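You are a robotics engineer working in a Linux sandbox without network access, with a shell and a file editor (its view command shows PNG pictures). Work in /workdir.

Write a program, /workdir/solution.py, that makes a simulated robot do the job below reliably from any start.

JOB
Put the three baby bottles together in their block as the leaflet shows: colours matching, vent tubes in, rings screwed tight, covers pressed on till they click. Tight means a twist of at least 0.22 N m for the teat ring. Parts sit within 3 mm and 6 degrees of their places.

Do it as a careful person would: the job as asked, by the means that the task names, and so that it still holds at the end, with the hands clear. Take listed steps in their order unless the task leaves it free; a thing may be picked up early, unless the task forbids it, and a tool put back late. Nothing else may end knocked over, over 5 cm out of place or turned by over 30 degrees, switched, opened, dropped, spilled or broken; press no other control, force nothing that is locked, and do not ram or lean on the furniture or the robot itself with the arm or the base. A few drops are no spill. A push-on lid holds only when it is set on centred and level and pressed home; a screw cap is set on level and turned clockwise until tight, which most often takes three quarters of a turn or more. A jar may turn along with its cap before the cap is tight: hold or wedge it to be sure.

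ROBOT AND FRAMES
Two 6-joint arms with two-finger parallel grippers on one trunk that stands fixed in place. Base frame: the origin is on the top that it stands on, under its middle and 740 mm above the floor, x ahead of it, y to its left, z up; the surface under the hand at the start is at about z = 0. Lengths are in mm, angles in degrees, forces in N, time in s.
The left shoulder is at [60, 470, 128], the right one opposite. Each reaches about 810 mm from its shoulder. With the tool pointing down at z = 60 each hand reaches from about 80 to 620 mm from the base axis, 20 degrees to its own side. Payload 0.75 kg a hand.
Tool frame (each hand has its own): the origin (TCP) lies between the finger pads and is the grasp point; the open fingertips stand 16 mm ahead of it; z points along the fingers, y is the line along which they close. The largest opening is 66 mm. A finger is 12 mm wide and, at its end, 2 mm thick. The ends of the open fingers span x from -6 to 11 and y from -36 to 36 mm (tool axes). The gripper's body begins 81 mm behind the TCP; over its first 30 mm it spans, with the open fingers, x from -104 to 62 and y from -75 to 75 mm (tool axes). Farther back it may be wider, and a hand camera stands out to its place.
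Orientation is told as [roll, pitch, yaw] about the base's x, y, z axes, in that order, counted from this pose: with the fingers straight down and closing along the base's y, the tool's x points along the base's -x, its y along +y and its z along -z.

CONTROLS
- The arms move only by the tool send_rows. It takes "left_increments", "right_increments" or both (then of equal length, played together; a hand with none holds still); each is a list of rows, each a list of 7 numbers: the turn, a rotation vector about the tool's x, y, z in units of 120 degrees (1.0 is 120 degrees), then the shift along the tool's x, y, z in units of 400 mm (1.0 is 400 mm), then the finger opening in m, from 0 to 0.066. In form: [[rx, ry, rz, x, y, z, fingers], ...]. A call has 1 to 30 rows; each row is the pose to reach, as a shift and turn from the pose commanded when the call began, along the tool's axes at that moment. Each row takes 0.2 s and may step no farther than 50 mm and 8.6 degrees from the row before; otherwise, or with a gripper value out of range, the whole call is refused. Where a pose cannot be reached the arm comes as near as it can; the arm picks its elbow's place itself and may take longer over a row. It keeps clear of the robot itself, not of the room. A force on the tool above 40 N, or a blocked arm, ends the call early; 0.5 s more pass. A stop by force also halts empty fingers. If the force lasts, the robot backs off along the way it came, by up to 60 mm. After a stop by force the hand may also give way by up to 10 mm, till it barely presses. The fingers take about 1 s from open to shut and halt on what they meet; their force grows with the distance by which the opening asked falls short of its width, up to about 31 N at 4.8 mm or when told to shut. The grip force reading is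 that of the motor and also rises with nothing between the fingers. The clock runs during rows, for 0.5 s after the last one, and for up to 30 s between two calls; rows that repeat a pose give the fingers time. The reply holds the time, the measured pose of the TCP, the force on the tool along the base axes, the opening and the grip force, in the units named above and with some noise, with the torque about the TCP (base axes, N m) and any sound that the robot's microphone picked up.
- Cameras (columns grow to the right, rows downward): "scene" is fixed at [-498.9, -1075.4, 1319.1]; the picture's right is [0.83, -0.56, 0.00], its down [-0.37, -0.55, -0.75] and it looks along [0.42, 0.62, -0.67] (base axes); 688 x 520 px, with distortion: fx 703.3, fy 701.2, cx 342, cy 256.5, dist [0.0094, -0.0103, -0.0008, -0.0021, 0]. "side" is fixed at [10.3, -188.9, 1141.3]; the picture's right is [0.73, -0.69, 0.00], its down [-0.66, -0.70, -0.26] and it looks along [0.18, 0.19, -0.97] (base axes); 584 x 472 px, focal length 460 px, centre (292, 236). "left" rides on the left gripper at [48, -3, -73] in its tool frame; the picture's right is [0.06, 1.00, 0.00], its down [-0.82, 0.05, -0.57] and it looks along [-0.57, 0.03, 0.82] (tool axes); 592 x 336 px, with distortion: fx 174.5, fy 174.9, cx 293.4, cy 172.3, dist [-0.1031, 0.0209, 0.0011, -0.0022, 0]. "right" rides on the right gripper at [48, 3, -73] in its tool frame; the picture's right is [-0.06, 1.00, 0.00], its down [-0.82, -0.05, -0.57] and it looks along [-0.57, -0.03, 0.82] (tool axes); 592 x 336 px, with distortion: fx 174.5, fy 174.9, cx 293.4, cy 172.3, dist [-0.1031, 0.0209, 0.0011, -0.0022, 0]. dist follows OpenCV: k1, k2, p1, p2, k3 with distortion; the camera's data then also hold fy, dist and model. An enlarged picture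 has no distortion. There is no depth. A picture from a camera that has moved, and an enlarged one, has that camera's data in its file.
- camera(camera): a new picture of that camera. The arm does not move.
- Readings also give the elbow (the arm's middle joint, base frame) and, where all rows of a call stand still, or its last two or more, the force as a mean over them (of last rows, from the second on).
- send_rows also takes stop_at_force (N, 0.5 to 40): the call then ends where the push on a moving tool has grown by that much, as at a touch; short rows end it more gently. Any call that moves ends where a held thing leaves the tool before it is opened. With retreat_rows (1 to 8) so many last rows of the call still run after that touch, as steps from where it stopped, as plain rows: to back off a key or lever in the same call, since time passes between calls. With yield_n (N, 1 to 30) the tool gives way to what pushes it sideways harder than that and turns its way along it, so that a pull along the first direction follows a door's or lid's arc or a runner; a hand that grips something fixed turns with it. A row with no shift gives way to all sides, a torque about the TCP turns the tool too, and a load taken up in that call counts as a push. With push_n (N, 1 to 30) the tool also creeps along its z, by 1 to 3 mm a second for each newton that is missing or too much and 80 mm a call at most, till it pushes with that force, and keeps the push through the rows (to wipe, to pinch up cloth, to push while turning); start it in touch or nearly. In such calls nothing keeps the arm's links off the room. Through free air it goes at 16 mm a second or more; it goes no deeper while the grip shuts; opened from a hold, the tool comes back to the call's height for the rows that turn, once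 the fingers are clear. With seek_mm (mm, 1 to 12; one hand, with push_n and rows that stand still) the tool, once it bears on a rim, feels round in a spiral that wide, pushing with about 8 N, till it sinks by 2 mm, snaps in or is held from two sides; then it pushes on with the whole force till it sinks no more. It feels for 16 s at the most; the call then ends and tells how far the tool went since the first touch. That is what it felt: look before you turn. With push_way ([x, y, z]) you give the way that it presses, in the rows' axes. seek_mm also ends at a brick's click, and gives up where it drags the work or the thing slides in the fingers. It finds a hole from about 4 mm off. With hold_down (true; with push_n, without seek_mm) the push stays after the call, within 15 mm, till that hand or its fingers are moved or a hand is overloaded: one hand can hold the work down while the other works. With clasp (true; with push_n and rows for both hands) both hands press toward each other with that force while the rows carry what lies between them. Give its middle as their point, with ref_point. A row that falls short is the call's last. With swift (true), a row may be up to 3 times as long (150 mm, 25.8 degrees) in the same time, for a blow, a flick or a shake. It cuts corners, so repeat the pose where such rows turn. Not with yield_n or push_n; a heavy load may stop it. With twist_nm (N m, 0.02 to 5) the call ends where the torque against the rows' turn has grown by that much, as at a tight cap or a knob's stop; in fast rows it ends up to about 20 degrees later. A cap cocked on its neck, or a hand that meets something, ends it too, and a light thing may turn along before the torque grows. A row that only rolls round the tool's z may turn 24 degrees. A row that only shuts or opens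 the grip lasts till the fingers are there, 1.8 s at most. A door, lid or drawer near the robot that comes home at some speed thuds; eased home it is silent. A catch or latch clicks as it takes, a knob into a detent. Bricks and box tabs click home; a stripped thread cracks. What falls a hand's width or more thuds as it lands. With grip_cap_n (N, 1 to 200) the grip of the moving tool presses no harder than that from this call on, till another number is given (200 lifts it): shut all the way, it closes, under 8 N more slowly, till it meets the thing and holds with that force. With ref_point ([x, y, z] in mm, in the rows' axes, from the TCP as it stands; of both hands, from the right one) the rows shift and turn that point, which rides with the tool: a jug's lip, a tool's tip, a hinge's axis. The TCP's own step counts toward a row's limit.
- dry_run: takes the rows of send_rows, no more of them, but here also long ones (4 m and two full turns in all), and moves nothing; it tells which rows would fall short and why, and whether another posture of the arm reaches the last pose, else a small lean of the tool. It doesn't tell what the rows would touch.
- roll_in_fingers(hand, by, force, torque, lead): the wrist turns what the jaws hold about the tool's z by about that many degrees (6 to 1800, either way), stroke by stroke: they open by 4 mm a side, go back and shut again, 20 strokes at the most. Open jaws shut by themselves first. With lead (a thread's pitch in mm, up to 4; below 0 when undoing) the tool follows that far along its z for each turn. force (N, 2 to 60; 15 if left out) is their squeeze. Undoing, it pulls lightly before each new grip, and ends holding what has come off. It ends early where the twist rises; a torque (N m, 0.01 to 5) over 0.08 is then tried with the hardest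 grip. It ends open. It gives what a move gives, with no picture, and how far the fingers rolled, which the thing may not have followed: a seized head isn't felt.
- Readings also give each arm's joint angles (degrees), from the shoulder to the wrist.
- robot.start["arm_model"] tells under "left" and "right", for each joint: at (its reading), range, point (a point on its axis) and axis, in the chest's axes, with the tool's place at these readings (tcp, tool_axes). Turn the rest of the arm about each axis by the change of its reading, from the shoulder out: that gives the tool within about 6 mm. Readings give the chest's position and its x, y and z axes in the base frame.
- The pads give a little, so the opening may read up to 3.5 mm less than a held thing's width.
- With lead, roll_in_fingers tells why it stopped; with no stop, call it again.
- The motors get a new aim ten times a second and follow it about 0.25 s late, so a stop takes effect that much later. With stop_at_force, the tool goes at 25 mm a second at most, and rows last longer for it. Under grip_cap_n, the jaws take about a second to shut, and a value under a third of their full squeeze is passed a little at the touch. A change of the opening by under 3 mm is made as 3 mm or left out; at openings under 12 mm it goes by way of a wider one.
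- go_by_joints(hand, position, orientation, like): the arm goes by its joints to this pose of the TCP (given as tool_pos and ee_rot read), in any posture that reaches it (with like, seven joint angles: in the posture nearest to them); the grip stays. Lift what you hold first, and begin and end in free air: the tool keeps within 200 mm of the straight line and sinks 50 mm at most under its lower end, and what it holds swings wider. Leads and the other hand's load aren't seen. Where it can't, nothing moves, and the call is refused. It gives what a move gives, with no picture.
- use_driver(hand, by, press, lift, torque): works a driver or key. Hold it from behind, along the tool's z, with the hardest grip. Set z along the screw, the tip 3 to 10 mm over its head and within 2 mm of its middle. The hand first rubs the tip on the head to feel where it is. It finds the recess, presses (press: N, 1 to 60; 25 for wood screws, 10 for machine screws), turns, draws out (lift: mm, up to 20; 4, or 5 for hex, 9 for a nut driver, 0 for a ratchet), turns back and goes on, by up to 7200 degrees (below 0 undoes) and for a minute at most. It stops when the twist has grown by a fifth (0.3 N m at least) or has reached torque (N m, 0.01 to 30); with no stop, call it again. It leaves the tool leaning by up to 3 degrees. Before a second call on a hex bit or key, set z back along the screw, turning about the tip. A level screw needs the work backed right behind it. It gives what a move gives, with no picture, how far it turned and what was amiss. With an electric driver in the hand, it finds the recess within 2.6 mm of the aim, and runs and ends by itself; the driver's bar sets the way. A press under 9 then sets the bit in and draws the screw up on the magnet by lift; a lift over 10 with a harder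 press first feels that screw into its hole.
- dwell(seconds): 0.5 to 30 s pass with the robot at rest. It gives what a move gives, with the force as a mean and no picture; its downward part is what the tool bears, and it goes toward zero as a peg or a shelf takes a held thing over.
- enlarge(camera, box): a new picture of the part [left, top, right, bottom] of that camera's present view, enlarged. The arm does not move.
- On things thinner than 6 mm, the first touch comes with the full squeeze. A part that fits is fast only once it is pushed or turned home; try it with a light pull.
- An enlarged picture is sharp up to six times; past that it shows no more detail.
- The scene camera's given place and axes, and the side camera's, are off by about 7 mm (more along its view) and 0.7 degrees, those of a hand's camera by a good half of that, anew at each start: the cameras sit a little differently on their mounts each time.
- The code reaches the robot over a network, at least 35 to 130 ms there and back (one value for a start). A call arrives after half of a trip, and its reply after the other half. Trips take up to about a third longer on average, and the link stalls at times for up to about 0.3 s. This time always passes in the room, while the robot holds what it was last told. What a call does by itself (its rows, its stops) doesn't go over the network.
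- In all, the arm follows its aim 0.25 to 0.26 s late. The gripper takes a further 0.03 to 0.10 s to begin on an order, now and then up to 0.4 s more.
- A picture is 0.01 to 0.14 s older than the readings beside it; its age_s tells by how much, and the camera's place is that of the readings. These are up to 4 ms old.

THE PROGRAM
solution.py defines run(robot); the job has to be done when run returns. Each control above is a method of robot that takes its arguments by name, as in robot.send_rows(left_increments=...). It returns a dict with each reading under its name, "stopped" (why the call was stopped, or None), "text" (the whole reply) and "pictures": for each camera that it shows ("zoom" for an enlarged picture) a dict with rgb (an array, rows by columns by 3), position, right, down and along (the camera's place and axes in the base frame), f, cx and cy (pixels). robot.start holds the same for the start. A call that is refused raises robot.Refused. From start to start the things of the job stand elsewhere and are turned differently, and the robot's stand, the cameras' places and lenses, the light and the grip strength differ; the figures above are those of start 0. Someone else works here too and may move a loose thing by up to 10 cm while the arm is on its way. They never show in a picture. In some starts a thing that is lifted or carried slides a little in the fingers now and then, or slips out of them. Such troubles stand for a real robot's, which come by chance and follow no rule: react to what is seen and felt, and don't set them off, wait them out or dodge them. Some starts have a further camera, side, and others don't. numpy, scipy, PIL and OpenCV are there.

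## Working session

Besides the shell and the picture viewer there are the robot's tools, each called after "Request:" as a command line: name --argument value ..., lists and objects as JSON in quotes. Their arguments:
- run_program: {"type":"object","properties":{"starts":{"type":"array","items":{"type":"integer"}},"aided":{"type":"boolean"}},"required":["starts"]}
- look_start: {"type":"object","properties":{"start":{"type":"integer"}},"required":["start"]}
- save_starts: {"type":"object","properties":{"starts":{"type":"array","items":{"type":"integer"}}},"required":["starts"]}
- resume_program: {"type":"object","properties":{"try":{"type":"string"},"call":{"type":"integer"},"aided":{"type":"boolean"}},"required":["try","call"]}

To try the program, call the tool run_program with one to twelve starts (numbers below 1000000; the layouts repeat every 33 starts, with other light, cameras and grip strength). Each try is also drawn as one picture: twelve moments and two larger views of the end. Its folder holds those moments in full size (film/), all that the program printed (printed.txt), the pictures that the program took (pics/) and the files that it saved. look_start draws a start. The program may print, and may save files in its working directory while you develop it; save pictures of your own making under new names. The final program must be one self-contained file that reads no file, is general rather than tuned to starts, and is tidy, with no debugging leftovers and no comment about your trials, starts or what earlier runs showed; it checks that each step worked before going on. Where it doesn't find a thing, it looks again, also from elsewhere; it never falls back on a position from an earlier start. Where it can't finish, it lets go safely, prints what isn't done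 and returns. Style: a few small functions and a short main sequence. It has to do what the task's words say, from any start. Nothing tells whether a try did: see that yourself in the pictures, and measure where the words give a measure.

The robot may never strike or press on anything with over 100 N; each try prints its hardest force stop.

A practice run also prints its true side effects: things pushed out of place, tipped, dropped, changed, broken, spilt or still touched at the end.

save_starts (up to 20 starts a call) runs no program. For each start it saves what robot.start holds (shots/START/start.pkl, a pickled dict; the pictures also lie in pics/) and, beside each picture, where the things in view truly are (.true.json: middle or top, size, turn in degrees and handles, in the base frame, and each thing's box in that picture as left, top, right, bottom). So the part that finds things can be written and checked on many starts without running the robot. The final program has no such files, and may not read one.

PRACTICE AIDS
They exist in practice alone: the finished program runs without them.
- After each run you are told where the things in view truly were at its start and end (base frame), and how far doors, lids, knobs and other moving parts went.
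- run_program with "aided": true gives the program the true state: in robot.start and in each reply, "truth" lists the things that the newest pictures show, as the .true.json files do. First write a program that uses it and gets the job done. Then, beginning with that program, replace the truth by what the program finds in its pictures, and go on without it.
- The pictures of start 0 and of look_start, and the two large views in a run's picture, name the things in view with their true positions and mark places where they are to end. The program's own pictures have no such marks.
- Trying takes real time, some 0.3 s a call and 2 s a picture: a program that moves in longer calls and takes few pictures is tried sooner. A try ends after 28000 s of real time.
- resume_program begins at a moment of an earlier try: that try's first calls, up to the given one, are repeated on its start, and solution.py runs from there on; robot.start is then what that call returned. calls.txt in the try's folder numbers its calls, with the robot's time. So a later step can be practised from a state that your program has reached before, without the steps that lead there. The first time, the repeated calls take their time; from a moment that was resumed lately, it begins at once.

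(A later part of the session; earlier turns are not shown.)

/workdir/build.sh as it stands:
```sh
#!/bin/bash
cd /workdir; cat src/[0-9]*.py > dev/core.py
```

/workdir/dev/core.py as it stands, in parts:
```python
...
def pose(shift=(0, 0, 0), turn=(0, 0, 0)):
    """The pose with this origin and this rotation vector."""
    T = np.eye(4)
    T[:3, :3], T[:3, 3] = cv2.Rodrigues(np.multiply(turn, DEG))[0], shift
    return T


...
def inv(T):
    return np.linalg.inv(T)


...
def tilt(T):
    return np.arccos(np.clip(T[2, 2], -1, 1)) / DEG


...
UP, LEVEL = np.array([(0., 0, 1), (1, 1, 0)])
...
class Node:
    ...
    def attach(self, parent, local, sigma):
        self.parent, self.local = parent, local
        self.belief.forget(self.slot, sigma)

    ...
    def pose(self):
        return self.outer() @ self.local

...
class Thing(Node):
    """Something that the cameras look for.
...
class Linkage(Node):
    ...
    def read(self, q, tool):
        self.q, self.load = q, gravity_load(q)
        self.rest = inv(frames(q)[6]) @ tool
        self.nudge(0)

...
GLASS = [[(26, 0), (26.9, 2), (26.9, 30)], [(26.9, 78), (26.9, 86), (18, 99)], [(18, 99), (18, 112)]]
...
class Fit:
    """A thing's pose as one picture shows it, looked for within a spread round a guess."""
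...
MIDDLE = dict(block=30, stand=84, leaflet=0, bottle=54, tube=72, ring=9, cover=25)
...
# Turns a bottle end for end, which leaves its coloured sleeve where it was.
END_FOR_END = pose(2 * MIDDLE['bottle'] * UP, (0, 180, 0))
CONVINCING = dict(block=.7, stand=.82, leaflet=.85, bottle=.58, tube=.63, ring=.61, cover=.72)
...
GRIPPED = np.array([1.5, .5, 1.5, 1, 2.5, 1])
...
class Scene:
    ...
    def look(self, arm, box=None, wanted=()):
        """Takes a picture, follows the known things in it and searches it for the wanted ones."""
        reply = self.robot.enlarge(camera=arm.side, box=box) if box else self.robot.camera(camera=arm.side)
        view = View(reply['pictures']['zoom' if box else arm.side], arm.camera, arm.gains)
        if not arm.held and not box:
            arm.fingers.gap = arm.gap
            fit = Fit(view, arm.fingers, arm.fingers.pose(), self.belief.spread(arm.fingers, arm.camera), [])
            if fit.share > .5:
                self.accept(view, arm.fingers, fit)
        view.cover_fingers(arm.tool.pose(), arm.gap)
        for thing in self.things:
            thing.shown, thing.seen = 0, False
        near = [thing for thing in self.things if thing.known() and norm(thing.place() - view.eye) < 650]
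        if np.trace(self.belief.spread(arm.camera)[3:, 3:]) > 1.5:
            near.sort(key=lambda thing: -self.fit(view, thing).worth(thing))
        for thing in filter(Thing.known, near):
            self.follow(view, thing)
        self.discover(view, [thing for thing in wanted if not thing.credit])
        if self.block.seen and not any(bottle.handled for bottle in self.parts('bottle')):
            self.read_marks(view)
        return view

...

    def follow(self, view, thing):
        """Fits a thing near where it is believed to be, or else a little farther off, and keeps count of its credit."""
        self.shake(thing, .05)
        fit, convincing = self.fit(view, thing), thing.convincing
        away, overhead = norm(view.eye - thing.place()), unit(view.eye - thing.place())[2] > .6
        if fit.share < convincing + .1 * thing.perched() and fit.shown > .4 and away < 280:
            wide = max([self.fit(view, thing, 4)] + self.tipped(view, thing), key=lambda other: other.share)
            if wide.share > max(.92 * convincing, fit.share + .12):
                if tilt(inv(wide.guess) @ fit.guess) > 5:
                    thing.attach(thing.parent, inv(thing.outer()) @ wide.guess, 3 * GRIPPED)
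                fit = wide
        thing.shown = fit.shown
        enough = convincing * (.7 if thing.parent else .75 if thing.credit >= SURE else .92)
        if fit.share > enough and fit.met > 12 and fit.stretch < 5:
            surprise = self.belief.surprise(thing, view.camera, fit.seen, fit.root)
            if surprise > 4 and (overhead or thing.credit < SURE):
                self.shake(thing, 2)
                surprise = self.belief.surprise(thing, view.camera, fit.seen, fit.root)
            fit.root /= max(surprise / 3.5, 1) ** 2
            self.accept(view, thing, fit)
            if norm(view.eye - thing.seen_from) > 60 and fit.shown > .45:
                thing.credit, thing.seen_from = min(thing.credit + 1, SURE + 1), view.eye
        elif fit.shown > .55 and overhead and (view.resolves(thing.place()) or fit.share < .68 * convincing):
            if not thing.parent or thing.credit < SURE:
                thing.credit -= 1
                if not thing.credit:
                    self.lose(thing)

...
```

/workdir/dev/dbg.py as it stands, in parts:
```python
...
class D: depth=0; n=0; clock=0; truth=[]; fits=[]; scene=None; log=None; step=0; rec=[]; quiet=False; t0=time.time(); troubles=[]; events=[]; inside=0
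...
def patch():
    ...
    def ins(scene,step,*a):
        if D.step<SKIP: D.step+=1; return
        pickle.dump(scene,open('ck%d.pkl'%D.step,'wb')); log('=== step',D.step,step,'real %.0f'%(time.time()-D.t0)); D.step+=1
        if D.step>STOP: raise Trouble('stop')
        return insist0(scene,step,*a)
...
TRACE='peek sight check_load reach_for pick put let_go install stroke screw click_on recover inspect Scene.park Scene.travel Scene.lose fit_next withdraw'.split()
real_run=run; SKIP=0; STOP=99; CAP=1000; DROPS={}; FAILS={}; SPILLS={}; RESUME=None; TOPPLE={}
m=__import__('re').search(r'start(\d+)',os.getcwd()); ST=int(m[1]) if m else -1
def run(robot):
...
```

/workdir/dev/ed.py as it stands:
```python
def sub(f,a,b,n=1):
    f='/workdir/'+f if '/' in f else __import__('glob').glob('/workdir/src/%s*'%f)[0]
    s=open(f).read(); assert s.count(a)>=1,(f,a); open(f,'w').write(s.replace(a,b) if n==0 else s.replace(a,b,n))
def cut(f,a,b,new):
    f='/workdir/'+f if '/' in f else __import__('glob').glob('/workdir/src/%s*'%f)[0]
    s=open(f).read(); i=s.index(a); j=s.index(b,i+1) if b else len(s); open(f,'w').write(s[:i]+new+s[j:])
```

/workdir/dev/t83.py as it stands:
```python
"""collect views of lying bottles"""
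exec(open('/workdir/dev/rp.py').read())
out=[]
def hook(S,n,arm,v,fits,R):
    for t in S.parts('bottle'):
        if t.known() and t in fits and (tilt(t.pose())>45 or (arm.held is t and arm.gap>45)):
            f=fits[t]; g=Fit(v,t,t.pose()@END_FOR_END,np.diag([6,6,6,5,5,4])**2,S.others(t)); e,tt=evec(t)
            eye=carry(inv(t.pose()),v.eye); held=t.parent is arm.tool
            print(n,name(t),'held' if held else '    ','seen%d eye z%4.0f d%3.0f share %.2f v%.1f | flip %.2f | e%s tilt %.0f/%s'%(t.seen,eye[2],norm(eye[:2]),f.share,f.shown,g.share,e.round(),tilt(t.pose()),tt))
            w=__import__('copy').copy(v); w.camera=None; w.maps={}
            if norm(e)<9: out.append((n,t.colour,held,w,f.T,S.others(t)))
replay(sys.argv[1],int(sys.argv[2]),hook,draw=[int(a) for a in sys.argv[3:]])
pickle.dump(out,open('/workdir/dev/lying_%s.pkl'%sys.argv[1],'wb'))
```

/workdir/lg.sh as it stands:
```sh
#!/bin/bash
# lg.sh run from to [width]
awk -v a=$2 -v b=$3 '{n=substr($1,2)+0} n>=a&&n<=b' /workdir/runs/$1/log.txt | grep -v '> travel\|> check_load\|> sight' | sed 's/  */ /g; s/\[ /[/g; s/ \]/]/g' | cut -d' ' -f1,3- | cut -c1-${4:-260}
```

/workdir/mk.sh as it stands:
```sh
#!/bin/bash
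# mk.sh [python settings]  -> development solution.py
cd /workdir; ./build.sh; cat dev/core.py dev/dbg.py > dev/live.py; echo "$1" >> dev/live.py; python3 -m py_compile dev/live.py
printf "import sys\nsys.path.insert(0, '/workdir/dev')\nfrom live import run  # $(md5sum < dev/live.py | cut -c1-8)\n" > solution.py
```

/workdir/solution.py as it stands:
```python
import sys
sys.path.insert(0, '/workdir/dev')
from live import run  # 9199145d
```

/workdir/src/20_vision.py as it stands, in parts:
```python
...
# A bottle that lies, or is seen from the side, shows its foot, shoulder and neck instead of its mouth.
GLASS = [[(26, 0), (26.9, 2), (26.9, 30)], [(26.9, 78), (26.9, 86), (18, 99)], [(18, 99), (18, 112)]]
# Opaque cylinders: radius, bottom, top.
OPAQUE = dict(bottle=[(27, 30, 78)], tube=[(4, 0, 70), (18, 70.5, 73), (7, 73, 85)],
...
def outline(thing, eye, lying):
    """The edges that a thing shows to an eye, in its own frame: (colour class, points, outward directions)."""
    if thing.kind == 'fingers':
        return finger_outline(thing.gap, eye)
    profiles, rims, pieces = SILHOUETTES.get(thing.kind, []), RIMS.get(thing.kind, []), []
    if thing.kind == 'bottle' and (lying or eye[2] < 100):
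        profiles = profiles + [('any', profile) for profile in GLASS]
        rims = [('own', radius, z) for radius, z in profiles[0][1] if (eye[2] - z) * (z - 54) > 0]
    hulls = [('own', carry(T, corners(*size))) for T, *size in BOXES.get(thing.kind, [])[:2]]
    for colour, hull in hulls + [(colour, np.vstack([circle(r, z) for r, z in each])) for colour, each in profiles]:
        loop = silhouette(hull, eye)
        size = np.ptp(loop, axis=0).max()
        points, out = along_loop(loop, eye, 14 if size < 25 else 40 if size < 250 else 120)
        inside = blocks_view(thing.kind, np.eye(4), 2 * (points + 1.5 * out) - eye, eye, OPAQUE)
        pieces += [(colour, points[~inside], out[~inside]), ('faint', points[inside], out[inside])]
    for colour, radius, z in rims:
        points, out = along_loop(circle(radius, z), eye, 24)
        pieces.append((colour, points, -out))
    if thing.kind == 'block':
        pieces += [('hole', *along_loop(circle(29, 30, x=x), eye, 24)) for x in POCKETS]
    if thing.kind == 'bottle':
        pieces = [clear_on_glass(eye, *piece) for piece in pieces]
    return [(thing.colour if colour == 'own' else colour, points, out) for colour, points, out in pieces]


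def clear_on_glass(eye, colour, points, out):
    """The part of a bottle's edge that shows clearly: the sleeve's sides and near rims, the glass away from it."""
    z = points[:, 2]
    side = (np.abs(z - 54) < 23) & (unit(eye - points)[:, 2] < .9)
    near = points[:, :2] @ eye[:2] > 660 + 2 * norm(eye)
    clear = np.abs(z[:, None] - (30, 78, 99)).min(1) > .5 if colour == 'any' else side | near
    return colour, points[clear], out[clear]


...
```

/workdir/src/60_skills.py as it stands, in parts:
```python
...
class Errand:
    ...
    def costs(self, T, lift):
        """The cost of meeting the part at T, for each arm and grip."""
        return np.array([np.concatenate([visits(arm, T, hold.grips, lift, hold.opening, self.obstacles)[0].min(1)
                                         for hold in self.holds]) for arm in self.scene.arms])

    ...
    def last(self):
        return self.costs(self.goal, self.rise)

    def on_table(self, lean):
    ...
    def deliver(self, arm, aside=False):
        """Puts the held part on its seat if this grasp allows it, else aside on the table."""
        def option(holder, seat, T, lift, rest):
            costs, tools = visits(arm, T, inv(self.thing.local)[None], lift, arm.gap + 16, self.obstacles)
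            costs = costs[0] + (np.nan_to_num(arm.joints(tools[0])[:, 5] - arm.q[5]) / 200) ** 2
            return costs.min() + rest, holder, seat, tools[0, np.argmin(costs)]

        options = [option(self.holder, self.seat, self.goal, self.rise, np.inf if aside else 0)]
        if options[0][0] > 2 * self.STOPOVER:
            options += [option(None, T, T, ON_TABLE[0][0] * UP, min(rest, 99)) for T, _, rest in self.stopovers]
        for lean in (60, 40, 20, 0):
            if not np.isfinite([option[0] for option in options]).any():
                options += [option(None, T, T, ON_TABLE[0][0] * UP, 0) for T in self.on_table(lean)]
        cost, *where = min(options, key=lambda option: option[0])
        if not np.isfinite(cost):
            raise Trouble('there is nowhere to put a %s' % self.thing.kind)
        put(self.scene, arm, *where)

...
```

```bash
cd /workdir/dev; cat > /tmp/e5.py <<'E'
from ed import *
cut('20',"GLASS = [","# Opaque cylinders:","""SIDE_VIEW = [('own', [(26.6, 30), (26.6, 79)]), ('any', [(24.9, 0), (26.9, 2), (26.9, 30)]),
             ('any', [(26.9, 79), (26.9, 86), (17.7, 100.5)]), ('any', [(17.7, 100.5), (17.7, 112)])]
""")
sub('20',"""        profiles = profiles + [('any', profile) for profile in GLASS]
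        rims = [('own', radius, z) for radius, z in profiles[0][1] if (eye[2] - z) * (z - 54) > 0]
""","""        profiles, rims = SIDE_VIEW, [('own', r, z) for r, z in SIDE_VIEW[0][1] if (eye[2] - z) * (z - 54) > 0]
""")
sub('20',"(30, 78, 99)","(30, 79, 100.5)")
sub('45',"END_FOR_END = pose(2 * MIDDLE['bottle'] * UP, (0, 180, 0))","END_FOR_END = pose(109 * UP, (0, 180, 0))")
sub('50',"""        for thing in filter(Thing.known, near):
            self.follow(view, thing)
""","""        for thing in filter(Thing.known, near):
            if not self.turn_round(view, thing):
                self.follow(view, thing)
""")
sub('50',"""    def follow(self, view, thing):""","""    def turn_round(self, view, thing):
        \"\"\"Whether this is a lying bottle that fits the picture better end for end, and is now believed to lie so.\"\"\"
        if thing.kind != 'bottle' or thing.parent or tilt(thing.pose()) < 45:
            return False
        spread, others = np.diag([5, 5, 5, 4, 4, 4]) ** 2, self.others(thing)
        kept, turned = (Fit(view, thing, T, spread, others) for T in (thing.pose(), thing.pose() @ END_FOR_END))
        better = turned.shown > .7 and turned.share > max(kept.share + .05, thing.convincing)
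        if better:
            thing.attach(None, turned.T, 3 * GRIPPED)
        return better

    def follow(self, view, thing):""")
sub('60',"""        return self.costs(self.goal, self.rise)
""","""        return self.costs(self.goal, self.rise) + [self.qualm(grip) for hold in self.holds for grip in hold.grips]

    def qualm(self, grip):
        \"\"\"The extra cost of seating the part with this grip: a bottle finds its pocket best when held from above.\"\"\"
        return 3 * self.STOPOVER * (self.thing.kind == 'bottle' and tilt(grip) < 135)
""")
sub('60',"""        options = [option(self.holder, self.seat, self.goal, self.rise, np.inf if aside else 0)]
""","""        extra = np.inf if aside else self.qualm(inv(self.thing.local))
        options = [option(self.holder, self.seat, self.goal, self.rise, extra)]
""")
E
PYTHONPATH=. python3 /tmp/e5.py; cd ..; sed -i 's/self.qualm(grip) for hold in self.holds for grip in hold.grips/self.qualm(held) for hold in self.holds for held in hold.grips/; s/def qualm(self, grip):/def qualm(self, held):/; s/tilt(grip) < 135/tilt(held) < 135/' src/60_skills.py; ./build.sh; python3 dev/lint.py | tail -3; export OMP_NUM_THREADS=1 OPENBLAS_NUM_THREADS=1; (python3 dev/t83.py 058_start70 232 | cut -c1-110 > /tmp/a.txt & python3 dev/t81.py 056_start84/ck2.pkl bottle 90 > /tmp/b.txt; wait); cat /tmp/a.txt /tmp/b.txt
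```

```text
unused name votes 1256
undefined set()
long lines [] lines 1818
81 bottleP      seen1 eye z 118 d329 share 0.63 v1.0 | flip 0.56 | e[ 1. -1. -1.] tilt 90/90
82 bottleP      seen1 eye z 114 d329 share 0.69 v0.8 | flip 0.59 | e[ 1. -2. -1.] tilt 90/90
83 bottleP      seen1 eye z 113 d330 share 0.70 v1.0 | flip 0.51 | e[ 1. -1. -2.] tilt 91/90
85 bottleP      seen0 eye z -68 d306 share 0.51 v1.0 | flip 0.46 | e[ 1. -1. -2.] tilt 91/90
95 bottleP held seen1 eye z  17 d 87 share 0.60 v0.8 | flip 0.34 | e[ 2. -1.  1.] tilt 89/90
97 bottleP held seen1 eye z  16 d 87 share 0.68 v0.8 | flip 0.41 | e[ 0. -1.  1.] tilt 88/89
99 bottleP held seen1 eye z  16 d 86 share 0.68 v0.8 | flip 0.38 | e[ 0. -3.  0.] tilt 88/89
105 bottleP      seen1 eye z  13 d146 share 0.61 v1.0 | flip 0.44 | e[ 0. -2.  1.] tilt 89/90
107 bottleP      seen1 eye z  72 d149 share 0.71 v1.0 | flip 0.57 | e[ 0. -2.  0.] tilt 89/90
109 bottleP      seen1 eye z  57 d115 share 0.76 v1.0 | flip 0.52 | e[ 0. -2.  0.] tilt 90/90
113 bottleP held seen1 eye z  48 d 95 share 0.76 v0.8 | flip 0.38 | e[ 1. -1.  1.] tilt 90/90
116 bottleP held seen1 eye z  48 d 95 share 0.72 v0.8 | flip 0.43 | e[-0. -1.  1.] tilt 1/0
117 bottleP held seen1 eye z  48 d 95 share 0.70 v0.8 | flip 0.36 | e[-0. -1.  1.] tilt 1/0
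119 bottleP held seen1 eye z  48 d 95 share 0.72 v0.8 | flip 0.44 | e[ 0. -1.  0.] tilt 1/1
123 bottleP held seen1 eye z  47 d 95 share 0.76 v0.7 | flip 0.59 | e[-1. -1.  1.] tilt 1/0
148 bottleO      seen1 eye z  19 d314 share 0.68 v1.0 | flip 0.65 | e[ 1. -2.  1.] tilt 89/90
149 bottleO      seen1 eye z  14 d314 share 0.69 v1.0 | flip 0.62 | e[ 1. -2.  1.] tilt 90/90
150 bottleO      seen1 eye z  13 d314 share 0.71 v1.0 | flip 0.62 | e[ 1. -2.  1.] tilt 90/90
153 bottleO      seen1 eye z  73 d329 share 0.72 v1.0 | flip 0.59 | e[ 1. -2. -1.] tilt 90/90
154 bottleO      seen1 eye z  72 d330 share 0.73 v1.0 | flip 0.52 | e[ 1. -2. -1.] tilt 90/90
155 bottleO      seen1 eye z  72 d330 share 0.75 v1.0 | flip 0.52 | e[ 1. -2. -2.] tilt 90/90
158 bottleO      seen1 eye z   2 d142 share 0.70 v1.0 | flip 0.59 | e[ 1. -2. -1.] tilt 90/90
160 bottleO      seen1 eye z  25 d111 share 0.73 v1.0 | flip 0.56 | e[ 1. -2.  0.] tilt 90/90
164 bottleO held seen1 eye z  42 d 96 share 0.66 v0.8 | flip 0.55 | e[ 1. -2.  1.] tilt 90/90
167 bottleO held seen1 eye z  42 d 96 share 0.77 v0.8 | flip 0.51 | e[-1. -1. -1.] tilt 179/178
169 bottleO held seen1 eye z  42 d 96 share 0.69 v0.8 | flip 0.56 | e[-1. -2. -1.] tilt 178/178
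172 bottleO held seen1 eye z  42 d 96 share 0.71 v0.7 | flip 0.51 | e[-1. -1. -0.] tilt 179/179
177 bottleO held seen1 eye z  42 d 96 share 0.75 v0.6 | flip 0.65 | e[-0. -2. -0.] tilt 180/180
180 bottleO      seen1 eye z  13 d147 share 0.65 v0.8 | flip 0.56 | e[-1. -1. -0.] tilt 179/180
199 bottleG      seen1 eye z 116 d372 share 0.69 v1.0 | flip 0.48 | e[ 3. -3. -2.] tilt 89/90
200 bottleG      seen1 eye z 115 d373 share 0.73 v1.0 | flip 0.54 | e[ 3. -3. -3.] tilt 90/90
201 bottleG      seen1 eye z 114 d372 share 0.69 v0.8 | flip 0.57 | e[ 3. -3. -2.] tilt 90/90
203 bottleG      seen1 eye z -80 d323 share 0.67 v1.0 | flip 0.58 | e[ 3. -3. -3.] tilt 90/90
204 bottleG      seen1 eye z -82 d321 share 0.76 v1.0 | flip 0.57 | e[ 3. -3. -3.] tilt 90/90
205 bottleG      seen1 eye z -83 d321 share 0.74 v1.0 | flip 0.57 | e[ 3. -3. -3.] tilt 90/90
208 bottleG      seen1 eye z 105 d145 share 0.73 v1.0 | flip 0.48 | e[ 2. -3. -2.] tilt 91/90
210 bottleG      seen1 eye z  99 d101 share 0.74 v1.0 | flip 0.43 | e[ 2. -3. -2.] tilt 91/90
214 bottleG held seen1 eye z  99 d 77 share 0.74 v0.8 | flip 0.46 | e[ 2. -4. -1.] tilt 91/91
216 bottleG held seen1 eye z  98 d 77 share 0.64 v0.8 | flip 0.29 | e[ 2. -3.  0.] tilt 89/88
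218 bottleG held seen1 eye z  99 d 77 share 0.70 v0.8 | flip 0.35 | e[ 2. -2.  0.] tilt 89/89
222 bottleG      seen1 eye z  96 d137 share 0.78 v1.0 | flip 0.53 | e[ 4. -1. -1.] tilt 91/90
225 bottleG      seen1 eye z 114 d144 share 0.71 v1.0 | flip 0.46 | e[ 4. -1. -0.] tilt 91/90
227 bottleG      seen1 eye z  90 d111 share 0.73 v1.0 | flip 0.49 | e[ 4. -1. -0.] tilt 91/90
231 bottleG held seen1 eye z  79 d 91 share 0.76 v0.8 | flip 0.42 | e[ 4. -1.  1.] tilt 91/90
[ 238. -510.] h-131 room 39 total  15.3 first   1.7 direct  40.1 arm1 hold1 lean-55  1.0s
[ 360. -575.] h -23 room164 total  13.4 first   0.0 direct   inf arm1 hold1 lean-55  1.0s
[ 79. 318.] h -51 room 44 total   9.1 first   0.0 direct   9.1 arm0 hold0 lean40  1.0s
[404.   2.] h  63 room  5 total  20.1 first   6.6 direct  38.4 arm0 hold1 lean55  1.0s
[ 277. -617.] h 108 room 73 total  14.4 first   0.4 direct  39.9 arm1 hold1 lean-55  1.0s
[286. 632.] h-138 room 66 total  17.2 first   1.1 direct   inf arm0 hold1 lean-90  1.0s
[ 268. -388.] h-112 room 51 total  15.4 first   0.4 direct  40.3 arm1 hold1 lean-70  1.0s
[ 273. -100.] h-146 room 34 total  14.7 first   0.6 direct  36.3 arm1 hold1 lean-55  1.0s
[ 429. -584.] h  86 room172 total  13.8 first   0.2 direct  38.2 arm1 hold1 lean-55  1.0s
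[ 185. -106.] h 121 room 50 total  11.0 first   0.0 direct  11.0 arm0 hold0 lean40  1.0s
[384. 570.] h 153 room 18 total   5.7 first   0.4 direct   5.7 arm0 hold0 lean30  0.1s
[355. 342.] h 179 room 12 total   8.1 first   0.6 direct   8.1 arm0 hold0 lean40  0.1s
[426. 226.] h 149 room  5 total  15.7 first   1.2 direct  33.8 arm0 hold1 lean-70  1.0s
[ 95. 297.] h -24 room 20 total  14.3 first   0.0 direct  32.3 arm0 hold1 lean-70  1.0s
[ 419. -559.] h -26 room107 total  15.2 first   0.0 direct   inf arm1 hold1 lean-90  1.1s
[437. 589.] h -49 room 18 total  14.3 first   0.4 direct  32.4 arm0 hold1 lean-70  1.1s
[ 259. -273.] h -64 room  3 total  13.8 first   0.2 direct  38.3 arm1 hold1 lean-55  1.1s
[ 434. -229.] h -71 room  6 total  15.4 first   0.2 direct  39.3 arm1 hold1 lean-70  1.1s
[321. 530.] h-166 room 24 total  20.5 first   4.4 direct   inf arm0 hold1 lean-90  1.0s
[ 320. -590.] h  10 room201 total  13.5 first   0.0 direct  41.1 arm1 hold1 lean-55  1.1s
[ 370. -542.] h  24 room155 total  14.3 first   0.0 direct  41.0 arm1 hold1 lean-55  1.0s
[294. 514.] h 124 room 33 total   5.1 first   0.2 direct   5.1 arm0 hold0 lean30  0.1s
[457. 124.] h 149 room 10 total   inf first   inf direct   inf arm0 hold0 lean-30  0.1s
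[ 467. -395.] h-146 room 84 total  14.8 first   0.6 direct  39.1 arm1 hold1 lean-55  1.0s
[ 491. -578.] h 146 room129 total  15.0 first   0.6 direct  39.3 arm1 hold1 lean-55  1.0s
[234. 444.] h -64 room 14 total   8.9 first   0.7 direct   8.9 arm0 hold0 lean40  0.1s
[ 185. -509.] h   4 room 25 total  13.4 first   0.0 direct  38.6 arm1 hold1 lean-55  1.0s
[ 194. -104.] h  21 room 20 total  15.2 first   0.0 direct   inf arm1 hold1 lean-70  1.0s
[222. 385.] h 111 room 10 total  23.7 first   7.7 direct  42.1 arm0 hold1 lean-90  1.0s
[ 166. -379.] h  -2 room 28 total  13.4 first   0.0 direct  38.2 arm1 hold1 lean-55  1.0s
bottle 90.0 graspable 0.9666666666666667 solved 0.9666666666666667 direct 0.23333333333333334
```

```bash
cd /workdir; python3 - <<'E'
s=open('dev/dbg.py').read()
s=s.replace("if D.step<SKIP: D.step+=1; return","if D.step<SKIP or D.step in SKIPS: D.step+=1; return").replace("TOPPLE={}\n","TOPPLE={}; SKIPS=()\n")
open('dev/dbg.py','w').write(s)
E
./mk.sh "CAP=380
if ST in(73,74,77): STOP=3; TOPPLE=dict(bottle=[35,45,55])
if ST==681: CAP=700; STOP=9; SKIPS=(3,4,5)
if ST==76: SKIP=3; STOP=6; TOPPLE=dict(tube=[25,35,45])
"
```

```text
(no output)
```

Request:
run_program --starts '[681,73,74,76,77]' --aided true

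```text
start 681: the program ran to its end; ended at 1211 s after 596 calls; force stops 2, the hardest at 40 N; side effects: none; picture: runs/059_start681/film.png
truly, at the start (base frame, mm): bottle block middle [288.0, 8.0, 15.0], turned 170.0 degrees; vented bottle middle [252.0, 495.0, 56.0], turned -87.0 degrees; vent tube middle [323.0, 556.0, 43.0], turned 114.0 degrees; vented bottle middle [225.0, 140.0, 56.0], turned -135.0 degrees; vent tube middle [365.0, 204.0, 43.0], turned 91.0 degrees; vented bottle middle [254.0, 287.0, 56.0], turned -96.0 degrees; vent tube middle [371.0, 314.0, 15.0], turned 93.0 degrees; teat ring middle [163.0, -134.0, 27.0], turned -104.0 degrees; teat cover middle [341.0, 129.0, 25.0], turned -35.0 degrees; teat ring middle [291.0, -295.0, 27.0], turned -98.0 degrees; teat cover middle [370.0, -250.0, 25.0], turned 127.0 degrees; teat ring middle [353.0, -118.0, 27.0], turned -96.0 degrees; teat cover middle [190.0, -329.0, 25.0], turned -165.0 degrees; bottle leaflet middle [610.0, 115.0, 133.0], turned -93.0 degrees; tube stand middle [421.0, 354.0, 42.0], turned -82.0 degrees
truly, at the end (base frame, mm): bottle block middle [288.0, 7.0, 15.0], turned 170.0 degrees; vented bottle middle [382.0, -8.0, 64.0], turned 119.0 degrees; vent tube middle [323.0, 556.0, 43.0], turned 114.0 degrees; vented bottle middle [288.0, 6.0, 64.0], turned 24.0 degrees; vent tube middle [365.0, 204.0, 43.0], turned 91.0 degrees; vented bottle middle [195.0, 23.0, 64.0], turned 36.0 degrees; vent tube middle [371.0, 314.0, 15.0], turned 93.0 degrees; teat ring middle [382.0, -8.0, 135.0], turned -48.0 degrees; teat cover middle [341.0, 129.0, 25.0], turned -35.0 degrees; teat ring middle [288.0, 6.0, 135.0], turned -88.0 degrees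; teat cover middle [370.0, -250.0, 25.0], turned 127.0 degrees; teat ring middle [195.0, 23.0, 135.0], turned -82.0 degrees; teat cover middle [190.0, -329.0, 25.0], turned -165.0 degrees; tube stand middle [421.0, 354.0, 42.0], turned -82.0 degrees
Stopped, because stop.
Not fitted: blue tube, white cover, blue tube, white cover, blue tube, white cover
calls 596 clock 1211 real 1166 steps 10 troubles 4 #145 a bottle does not go onto its seat; #172 a ring is not where it was; #515 the fingers missed a ring; #517 a pose is out of reach

start 73: the program ran to its end; ended at 799 s after 380 calls; force stops 0; side effects: none; picture: runs/059_start73/film.png
truly, at the start (base frame, mm): bottle block middle [218.0, -133.0, 15.0], turned -42.0 degrees; vented bottle middle [184.0, 387.0, 56.0], turned 153.0 degrees; vent tube middle [498.0, 315.0, 43.0], turned 159.0 degrees; vented bottle middle [297.0, 76.0, 56.0], turned 41.0 degrees; vent tube middle [177.0, 131.0, 43.0], turned -170.0 degrees; vented bottle middle [162.0, 298.0, 56.0], turned -19.0 degrees; vent tube middle [286.0, 244.0, 12.0], turned 14.0 degrees; teat ring middle [468.0, -436.0, 27.0], turned 88.0 degrees; teat cover middle [359.0, -325.0, 25.0], turned -143.0 degrees; teat ring middle [278.0, -553.0, 27.0], turned 161.0 degrees; teat cover middle [250.0, -367.0, 25.0], turned -51.0 degrees; teat ring middle [130.0, -328.0, 27.0], turned 169.0 degrees; teat cover middle [403.0, -567.0, 25.0], turned 180.0 degrees; tube stand middle [405.0, 230.0, 42.0], turned -90.0 degrees; bottle leaflet middle [532.0, -124.0, 133.0], turned -83.0 degrees; spare teats box middle [725.0, 420.0, 75.0], turned -83.0 degrees
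truly, at the end (base frame, mm): bottle block middle [218.0, -133.0, 15.0], turned -42.0 degrees; vented bottle middle [147.0, -70.0, 64.0], turned 79.0 degrees; vent tube middle [498.0, 315.0, 43.0], turned 159.0 degrees; vented bottle middle [219.0, -134.0, 64.0], turned 176.0 degrees; vent tube middle [177.0, 131.0, 43.0], turned -170.0 degrees; vented bottle middle [285.0, -6.0, 27.0], turned -150.0 degrees; vent tube middle [286.0, 244.0, 12.0], turned 14.0 degrees; teat ring middle [468.0, -436.0, 27.0], turned 88.0 degrees; teat cover middle [359.0, -325.0, 25.0], turned -143.0 degrees; teat ring middle [278.0, -553.0, 27.0], turned 161.0 degrees; teat cover middle [250.0, -367.0, 25.0], turned -51.0 degrees; teat ring middle [130.0, -328.0, 27.0], turned 169.0 degrees; teat cover middle [403.0, -567.0, 25.0], turned 180.0 degrees; bottle leaflet middle [532.0, -124.0, 133.0], turned -83.0 degrees; tube stand middle [405.0, 230.0, 42.0], turned -90.0 degrees
pg'%D.n,overlay(v,D.fits.items()),[1,88]); out=[]
                                                        ~~~~~^^^^^^^^^^^^^^
  File "/workdir/dev/live.py", line 1128, in look
    reply = self.robot.enlarge(camera=arm.side, box=box) if box else self.robot.camera(camera=arm.side)
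            ~~~~~~~~~~~~~~~~~~^^^^^^^^^^^^^^^^^^^^^^^^^^
  File "/workdir/dev/live.py", line 1841, in f
    if D.n>=CAP: raise SystemError('call cap')
                 ^^^^^^^^^^^^^^^^^^^^^^^^^^^^^
SystemError: call cap

calls 380 clock 798 real 597 steps 3 troubles 16 #70 the arm stopped: forced drop; #120 the arm stopped: forced drop; #157 a bottle is not where it was; #168 a bottle is not where it was; #177 a bottle is not where it was; #192 a bottle is not where it was; #235 the arm stopped: forced drop; #251 a bottle is not where it was; #261 a bottle is not

start 74: the program ran to its end; ended at 510 s after 244 calls; force stops 0; side effects: none; picture: runs/059_start74/film.png
truly, at the start (base frame, mm): bottle block middle [232.0, 99.0, 15.0], turned 0.0 degrees; vented bottle middle [85.0, 328.0, 56.0], turned -33.0 degrees; vent tube middle [433.0, 270.0, 43.0], turned -65.0 degrees; vented bottle middle [153.0, -33.0, 56.0], turned -5.0 degrees; vent tube middle [162.0, 228.0, 43.0], turned -57.0 degrees; vented bottle middle [265.0, 248.0, 56.0], turned 69.0 degrees; vent tube middle [437.0, 415.0, 12.0], turned -83.0 degrees; teat ring middle [365.0, -436.0, 27.0], turned 96.0 degrees; teat cover middle [349.0, -256.0, 25.0], turned -123.0 degrees; teat ring middle [353.0, -71.0, 27.0], turned -73.0 degrees; teat cover middle [151.0, -300.0, 25.0], turned -72.0 degrees; teat ring middle [182.0, -186.0, 27.0], turned 47.0 degrees; teat cover middle [232.0, -102.0, 25.0], turned 163.0 degrees; tube stand middle [355.0, 330.0, 42.0], turned -90.0 degrees; bottle leaflet middle [552.0, 10.0, 133.0], turned -84.0 degrees
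truly, at the end (base frame, mm): bottle block middle [233.0, 99.0, 15.0], turned 0.0 degrees; vented bottle middle [138.0, 98.0, 64.0], turned 2.0 degrees; vent tube middle [433.0, 270.0, 43.0], turned -65.0 degrees; vented bottle middle [234.0, 99.0, 64.0], turned -13.0 degrees; vent tube middle [162.0, 228.0, 43.0], turned -57.0 degrees; vented bottle middle [329.0, 99.0, 64.0], turned -167.0 degrees; vent tube middle [437.0, 415.0, 12.0], turned -83.0 degrees; teat ring middle [365.0, -436.0, 27.0], turned 96.0 degrees; teat cover middle [349.0, -256.0, 25.0], turned -123.0 degrees; teat ring middle [353.0, -71.0, 27.0], turned -73.0 degrees; teat cover middle [151.0, -300.0, 25.0], turned -72.0 degrees; teat ring middle [182.0, -186.0, 27.0], turned 47.0 degrees; teat cover middle [232.0, -102.0, 25.0], turned 163.0 degrees; tube stand middle [355.0, 330.0, 42.0], turned -90.0 degrees
Stopped, because stop.
Not fitted: green ring, orange ring, purple ring, blue tube, white cover, blue tube, white cover, blue tube, white cover
calls 244 clock 510 real 448 steps 4 troubles 4 #67 the arm stopped: forced drop; #139 the arm stopped: forced drop; #184 a pose is out of reach; #202 a bottle is not where it was

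start 76: the program ran to its end; ended at 365 s after 184 calls; force stops 0; side effects: none; picture: runs/059_start76/film.png
truly, at the start (base frame, mm): bottle block middle [309.0, 14.0, 15.0], turned -93.0 degrees; vented bottle middle [346.0, 481.0, 56.0], turned -12.0 degrees; vent tube middle [187.0, 141.0, 43.0], turned 61.0 degrees; vented bottle middle [191.0, 65.0, 56.0], turned -21.0 degrees; vent tube middle [245.0, 233.0, 43.0], turned 78.0 degrees; vented bottle middle [90.0, 264.0, 56.0], turned 116.0 degrees; vent tube middle [425.0, 181.0, 12.0], turned 158.0 degrees; teat ring middle [327.0, -436.0, 27.0], turned 50.0 degrees; teat cover middle [386.0, -211.0, 25.0], turned -157.0 degrees; teat ring middle [109.0, -262.0, 27.0], turned 160.0 degrees; teat cover middle [456.0, -352.0, 25.0], turned 179.0 degrees; teat ring middle [420.0, -25.0, 27.0], turned 79.0 degrees; teat cover middle [305.0, -345.0, 25.0], turned -159.0 degrees; bottle leaflet middle [582.0, -44.0, 133.0], turned -95.0 degrees; tube stand middle [405.0, 330.0, 42.0], turned -90.0 degrees
truly, at the end (base frame, mm): bottle block middle [309.0, 14.0, 15.0], turned -93.0 degrees; vented bottle middle [346.0, 481.0, 56.0], turned -12.0 degrees; vent tube middle [347.0, 481.0, 85.0], turned -2.0 degrees; vented bottle middle [191.0, 65.0, 56.0], turned -21.0 degrees; vent tube middle [189.0, 66.0, 85.0], turned -28.0 degrees; vented bottle middle [90.0, 264.0, 56.0], turned 116.0 degrees; vent tube middle [87.0, 265.0, 85.0], turned 65.0 degrees; teat ring middle [327.0, -436.0, 27.0], turned 50.0 degrees; teat cover middle [386.0, -211.0, 25.0], turned -157.0 degrees; teat ring middle [109.0, -262.0, 27.0], turned 160.0 degrees; teat cover middle [456.0,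 -352.0, 25.0], turned 179.0 degrees; teat ring middle [420.0, -25.0, 27.0], turned 79.0 degrees; teat cover middle [305.0, -345.0, 25.0], turned -159.0 degrees; tube stand middle [405.0, 330.0, 42.0], turned -90.0 degrees
Stopped, because stop.
Not fitted: green bottle, orange bottle, purple bottle, green ring, orange ring, purple ring, white cover, white cover, white cover
calls 184 clock 365 real 285 steps 7 troubles 4 #67 the arm stopped: forced drop; #108 the arm stopped: forced drop; #111 the left arm stopped: the pose is out of reach; #151 the arm stopped: forced drop

start 77: the program ran to its end; ended at 464 s after 224 calls; force stops 0; side effects: none; picture: runs/059_start77/film.png
truly, at the start (base frame, mm): bottle block middle [229.0, 33.0, 15.0], turned 30.0 degrees; vented bottle middle [490.0, 306.0, 56.0], turned -81.0 degrees; vent tube middle [275.0, 351.0, 43.0], turned 130.0 degrees; vented bottle middle [268.0, 192.0, 56.0], turned 8.0 degrees; vent tube middle [467.0, 406.0, 43.0], turned -163.0 degrees; vented bottle middle [327.0, 525.0, 56.0], turned 84.0 degrees; vent tube middle [252.0, 435.0, 12.0], turned 5.0 degrees; teat ring middle [261.0, -495.0, 27.0], turned -133.0 degrees; teat cover middle [364.0, -175.0, 25.0], turned 146.0 degrees; teat ring middle [263.0, -175.0, 27.0], turned 164.0 degrees; teat cover middle [148.0, -240.0, 25.0], turned 152.0 degrees; teat ring middle [335.0, -365.0, 27.0], turned 2.0 degrees; teat cover middle [560.0, -359.0, 25.0], turned 26.0 degrees; tube stand middle [405.0, 330.0, 42.0], turned -90.0 degrees; bottle leaflet middle [594.0, -9.0, 133.0], turned -81.0 degrees
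truly, at the end (base frame, mm): bottle block middle [229.0, 33.0, 15.0], turned 30.0 degrees; vented bottle middle [146.0, -15.0, 64.0], turned -141.0 degrees; vent tube middle [275.0, 351.0, 43.0], turned 130.0 degrees; vented bottle middle [229.0, 32.0, 64.0], turned 79.0 degrees; vent tube middle [467.0, 406.0, 43.0], turned -163.0 degrees; vented bottle middle [312.0, 80.0, 64.0], turned -174.0 degrees; vent tube middle [252.0, 435.0, 12.0], turned 5.0 degrees; teat ring middle [261.0, -495.0, 27.0], turned -133.0 degrees; teat cover middle [364.0, -175.0, 25.0], turned 146.0 degrees; teat ring middle [263.0, -175.0, 27.0], turned 164.0 degrees; teat cover middle [148.0, -240.0, 25.0], turned 152.0 degrees; teat ring middle [335.0, -365.0, 27.0], turned 2.0 degrees; teat cover middle [560.0, -359.0, 25.0], turned 26.0 degrees; tube stand middle [405.0, 330.0, 42.0], turned -90.0 degrees
Stopped, because stop.
Not fitted: green ring, orange ring, purple ring, blue tube, white cover, blue tube, white cover, blue tube, white cover
calls 224 clock 464 real 387 steps 4 troubles 5 #61 the arm stopped: forced drop; #107 the arm stopped: forced drop; #110 the left arm stopped: the pose is out of reach; #171 the arm stopped: forced drop; #174 the left arm stopped: the pose is out of reach
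```

```bash
cd /workdir; ./lg.sh 059_start73 120 200 190 | grep -v "look . $"
```

```text
#120 . r8 p[259.3 78.4 182.5] F[-1 -5 -2] Tz-0.01 gap0.0 
#120 !! TROUBLE the arm stopped: forced drop
#120 > recover 
#120 > lose bottleO
#121 . r3 p[259.4 78.4 183.1] F[-2 -11 -4] Tz0.05 gap0.0 
#121 > let_go right
#122 . r1 p[259.6 78.8 186.2] F[0 3 0] Tz-0.13 gap16.0 
#123 . r12 p[215.4 79.4 232.] F[-1 -6 -3] Tz0.01 gap16.0 
#123 > fit_next bottle
#123 > inspect [302.1 56.3 0.] 45 270
#124 . r24 p[342.3 -57.6 273.] F[-1 -2 -2] Tz0.05 gap16.0 
#125 look r bottleO(c0>1) 0.61 v1.0 s1.2 [341.7 63.3 23.7] e[3 6 -2] t89/90
#127 > inspect [299.3 92.9 0.] -45 270
#128 . r26 p[185. 48.2 272.7] F[1 12 5] Tz0.03 gap16.0 
#131 > install bottleO block
#131 > pick left bottleO [293.8 97.5 35.9]t0 [0. 0. 55.]
#131 > reach_for left bottleO [293.8 97.5 35.9]t0 66
#131 > park right
#132 . r30 p[267.4 -475.3 318.7] F[4 1 6] Tz-0.07 gap16.0 
#133 . r1 p[267.2 -475.3 318.6] F[0 -1 0] Tz0.03 gap16.0 
#134 . l30 p[314.4 152. 214.8] F[-4 7 -4] Tz0.09 gap65.6 
#135 . l16 p[287.7 99.8 98.2] F[-1 3 -2] Tz-0.05 gap65.6 
#136 look l bottleO 0.67 v1.0 s0.7 [342.3 61.8 26.6] e[2 3 -1] t90/90
#137 . l11 p[288.1 100.2 61.6] F[1 0 -2] Tz-0.02 gap65.6 
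#138 look l bottleO 0.68 v0.9 s0.7 [342.2 62. 26.6] e[2 3 0] t90/90
#139 . l10 p[288.9 99.8 40.9] F[1 -1 -2] Tz-0.04 gap65.6 
#139 home [0. 0.4 21.2] -> [0.4 -0. 0.5]
#140 . l1 p[288.9 99.7 41.] F[-1 0 -1] Tz-0.03 gap52.7 {'grip_cap_n': 200} 
#141 . l12 p[288.1 100.8 95.1] F[-1 2 -2] Tz-0.09 gap52.7 
#142 look l bottleO 0.73 v0.8 s0.7 [59.9 -0.2 11.] ax[-57.3 0.2] e[2 4 0] t89/90
#142 > put left [243. 146.8 27.]t90 [273.9 95.3 37.7]t5
#143 . l30 p[271.3 94.3 92.8] F[-5 6 -2] Tz0.13 gap52.7 
#144 . l6 p[269.3 95.5 92.9] F[2 -2 -2] Tz-0.01 gap52.7 
#145 look l bottleO 0.63 v0.8 s0.9 [59.6 -0.2 11.8] ax[-57.3 0.2] e[2 3 -1] t90/91
#146 . l11 p[269.5 94.9 52.] F[0 0 0] Tz0.01 gap52.7 
#147 look l bottleO 0.60 v0.8 s1.3 [59.3 -0.6 12.4] ax[-57.3 0.5] e[3 3 -1] t90/91
#147 home [-0.4 -0.6 -0.9] -> [-0.4 -0.6 -0.9]
#148 . l18 p[270.3 94.5 42.9] F[2 0 -1] Tz-0.04 gap52.7 
#148 at [0.3 -1. -0.9] lead [0. 0.]
#148 LOWER bottleO [] True
#148 > let_go left
#149 . l1 p[270.4 94.3 42.9] F[2 -1 0] Tz-0.03 gap65.6 
#150 . l12 p[273.4 95.4 102.5] F[3 -6 0] Tz0.05 gap65.6 
#151 look l bottleO 0.62 v1.0 s0.8 [243.2 146.3 26.6] e[3 2 0] t90/90
#151 > pick right bottleO [297.6 49.5 33.6]t60 [0. 0. 55.]
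#151 > reach_for right bottleO [297.6 49.5 33.6]t60 58
#151 > park left
#152 . l27 p[267.3 459.7 319.4] F[-2 0 -3] Tz-0.04 gap65.6 
#153 . r30 p[320.9 6. 103.8] F[2 1 2] Tz0.13 gap57.8 
#154 . r10 p[316.9 5.1 62.7] F[1 0 -2] Tz-0.01 gap57.8 
#156 . r11 p[299.1 33.2 43.3] F[0 -1 -1] Tz-0.03 gap57.8 
#157 !! TROUBLE a bottle is not where it was
#157 > recover 
#158 . r3 p[299.4 33.6 44.] F[1 1 -1] Tz0.06 gap57.8 
#158 > let_go right
#159 . r1 p[299.4 33.8 44.4] F[2 3 -1] Tz-0.06 gap66.0 
#160 . r12 p[325.3 -12.8 72.4] F[-2 -1 -2] Tz-0.01 gap66.0 
#160 > fit_next bottle
#160 > inspect [261.2 113.4 0.] 45 270
#161 . r21 p[292.3 -3. 273.6] F[3 4 1] Tz0.04 gap66.0 
#162 look r bottleO 0.67 v1.0 s4.7 [295.6 54.2 20.8] e[0 8 -7] t90/90
#164 > install bottleO block
#164 > pick right bottleO [297. 50.2 31.4]t61 [0. 0. 55.]
#164 > reach_for right bottleO [297. 50.2 31.4]t61 58
#165 . r22 p[317.2 3.7 60.3] F[3 1 -2] Tz-0.06 gap57.8 
#167 . r11 p[297.7 33.2 43.6] F[-2 -1 -2] Tz-0.10 gap57.8 
#168 !! TROUBLE a bottle is not where it was
#168 > recover 
#169 . r3 p[297.5 33.3 44.8] F[-2 -2 0] Tz-0.06 gap57.8 
#169 > let_go right
#170 . r1 p[299.5 33.7 44.1] F[3 4 -2] Tz0.11 gap66.0 
#171 . r12 p[325.2 -12. 73.8] F[-2 -1 -1] Tz-0.03 gap66.0 
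#171 > fit_next bottle
#171 > inspect [261.5 114.8 0.] 45 270
#172 . r21 p[291.9 -3. 272.8] F[2 2 1] Tz0.02 gap66.0 
#173 look r bottleO 0.64 v1.0 s4.5 [295.8 55.8 20.3] e[0 9 -7] t90/90
#175 > install bottleO block
#175 > pick right bottleO [296.6 51. 31.5]t61 [0. 0. 55.]
#175 > reach_for right bottleO [296.6 51. 31.5]t61 58
#176 . r22 p[316. 3.6 59.2] F[-1 0 -1] Tz-0.04 gap57.8 
#177 !! TROUBLE a bottle is not where it was
#177 > recover 
#178 . r3 p[315.7 4.1 59.7] F[3 2 -1] Tz-0.02 gap57.8 
#178 > let_go right
#179 . r1 p[315.7 3.4 59.] F[-1 0 -2] Tz-0.10 gap66.0 
#180 . r12 p[342.2 -42.5 86.] F[3 2 -1] Tz0.13 gap66.0 
#180 > withdraw 
#180 > park right
#181 . r30 p[271.2 -472.3 320.7] F[5 1 5] Tz0.11 gap66.0 
#182 . r10 p[268.1 -474.1 318.9] F[1 1 1] Tz0.02 gap66.0 
#182 > fit_next bottle
#182 > inspect [262.6 114.5 0.] 45 270
#183 . l24 p[198.7 132.4 269.1] F[1 -4 1] Tz0.01 gap65.6 
#184 look l tube0 1.00 v1.0 s0.4 [178.7 134.9 -0.5] e[2 4 -1] t0/0
#185 look l tube0 1.00 v1.0 s0.5 [178.7 134.8 -0.5] e[1 4 -1] t0/0
#186 look l bottleO 0.77 v1.0 s0.3 [241.5 147.7 28.6] e[1 4 1] t91/90; tube0 0.99 v1.0 s0.7 [178.7 134.8 -0.5] e[2 4 -1] t0/0
#186 > install bottleO block
#186 > pick right bottleO [296.1 51. 34.8]t61 [0. 0. 55.]
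#186 > reach_for right bottleO [296.1 51. 34.8]t61 58
#186 > park left
#187 . l24 p[270. 458.1 320.8] F[0 0 -1] Tz0.03 gap65.6 
#188 . r30 p[319.4 4.7 107.2] F[1 1 3] Tz0.09 gap57.8 
#189 . r10 p[315.4 3.1 66.7] F[0 0 0] Tz0.02 gap57.8 
#191 . r11 p[299.6 32.2 43.9] F[1 1 -1] Tz0.12 gap57.8 
#192 !! TROUBLE a bottle is not where it was
#192 > recover 
#193 . r3 p[300. 32.6 44.3] F[4 4 -1] Tz0.11 gap57.8 
#193 > let_go right
#194 . r1 p[299.4 32.1 44.8] F[-1 -1 -1] Tz-0.13 gap66.0 
#195 . r12 p[324.6 -13.4 73.7] F[0 0 -1] Tz0.00 gap66.0 
#195 > fit_next bottle
#195 > inspect [260. 114.6 0.] 45 270
#196 . r21 p[310.1 3.5 273.2] F[-2 -3 -3] Tz-0.05 gap66.0 
#197 look r bottleO 0.66 v1.0 s4.5 [294.8 56.7 19.6] e[-1 10 -8] t91/90
#199 > install bottleO block
#199 > pick right bottleO [296.4 51. 31.8]t61 [0. 0. 55.]
#199 > reach_for right bottleO [296.4 51. 31.8]t61 58
#200 . r22 p[316.9 4.1 59.8] F[4 4 -3] Tz0.08 gap57.8 
```

```bash
cd /workdir; ./lg.sh 059_start73 235 300 170 | grep -v "look . $" | grep -v " \. [lr]"
```

```text
#235 !! TROUBLE the arm stopped: forced drop
#235 > recover 
#235 > lose bottleG
#236 > let_go left
#238 > fit_next bottle
#238 > inspect [178.3 266.6 0.] 45 270
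#240 look l bottleG(c0>1) 0.63 v1.0 s0.6 [203. 236.4 25.2] e[0 5 -1] t90/90
#242 > inspect [177. 283.6 0.] -45 270
#246 > install bottleG block
#246 > pick left bottleG [175.8 289.9 34.4]t10 [0. 0. 55.]
#246 > reach_for left bottleG [175.8 289.9 34.4]t10 66
#249 look l bottleG 0.70 v1.0 s1.2 [203.2 236.1 25.8] e[0 5 -1] t90/90
#251 !! TROUBLE a bottle is not where it was
#251 > recover 
#252 > let_go left
#254 > fit_next bottle
#254 > inspect [176.8 284.8 0.] 45 270
#257 look l bottleG 0.62 v1.0 s0.4 [150.8 332.7 29.3] e[1 3 0] t92/90
#258 look l bottleG 0.57 v1.0 s1.1 [150.1 332.7 30.] e[1 3 1] t92/90
#259 look l bottleG 0.58 v1.0 s0.6 [149.9 332.6 29.9] e[1 3 1] t92/90
#259 > install bottleG block
#259 > pick left bottleG [185.2 268.2 34.5]t37 [0. 0. 55.]
#259 > reach_for left bottleG [185.2 268.2 34.5]t37 66
#261 !! TROUBLE a bottle is not where it was
#261 > recover 
#262 > let_go left
#264 > fit_next bottle
#264 > inspect [177. 283.6 0.] 45 270
#268 > inspect [177.4 283.3 0.] -45 270
#272 > install bottleG block
#272 > pick left bottleG [175.9 289.8 34.3]t10 [0. 0. 55.]
#272 > reach_for left bottleG [175.9 289.8 34.3]t10 66
#275 look l bottleG 0.70 v1.0 s1.3 [203.5 236. 26.] e[0 5 -1] t90/90
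#277 look l bottleG 0.66 v1.0 s0.5 [203.5 236.1 26.3] e[1 5 -1] t90/90
#278 home [3.3 1.3 21.3] -> [0.3 -0.4 -0.1]
#281 look l bottleG 0.69 v0.8 s0.4 [59.6 0.2 9.6] ax[-57.3 -0.1] e[0 5 0] t90/90
#281 > put left [263. 46.8 27.]t90 [292.9 -5. 36.1]t1
#284 look l bottleG 0.66 v0.8 s0.5 [59.5 0.3 10.] ax[-57.3 -0.4] e[2 4 -1] t90/91
#286 look l bottleG 0.58 v0.8 s1.1 [59. 0.4 10.8] ax[-57.3 -0.1] e[3 4 -1] t90/91
#286 home [0.2 0.4 -1.3] -> [0.2 0.4 -1.3]
#287 at [0.4 0.4 -1.] lead [0. 0.]
#287 LOWER bottleG [] True
#287 > let_go left
#290 look l bottleG 0.63 v1.0 s1.4 [260.7 46.4 26.2] e[4 4 0] t90/90
#290 > pick right bottleG [316.3 -49.6 34.]t60 [0. 0. 55.]
#290 > reach_for right bottleG [316.3 -49.6 34.]t60 58
#290 > park left
#296 !! TROUBLE a bottle is not where it was
#296 > recover 
#297 > let_go right
#299 > withdraw 
#299 > park right
```

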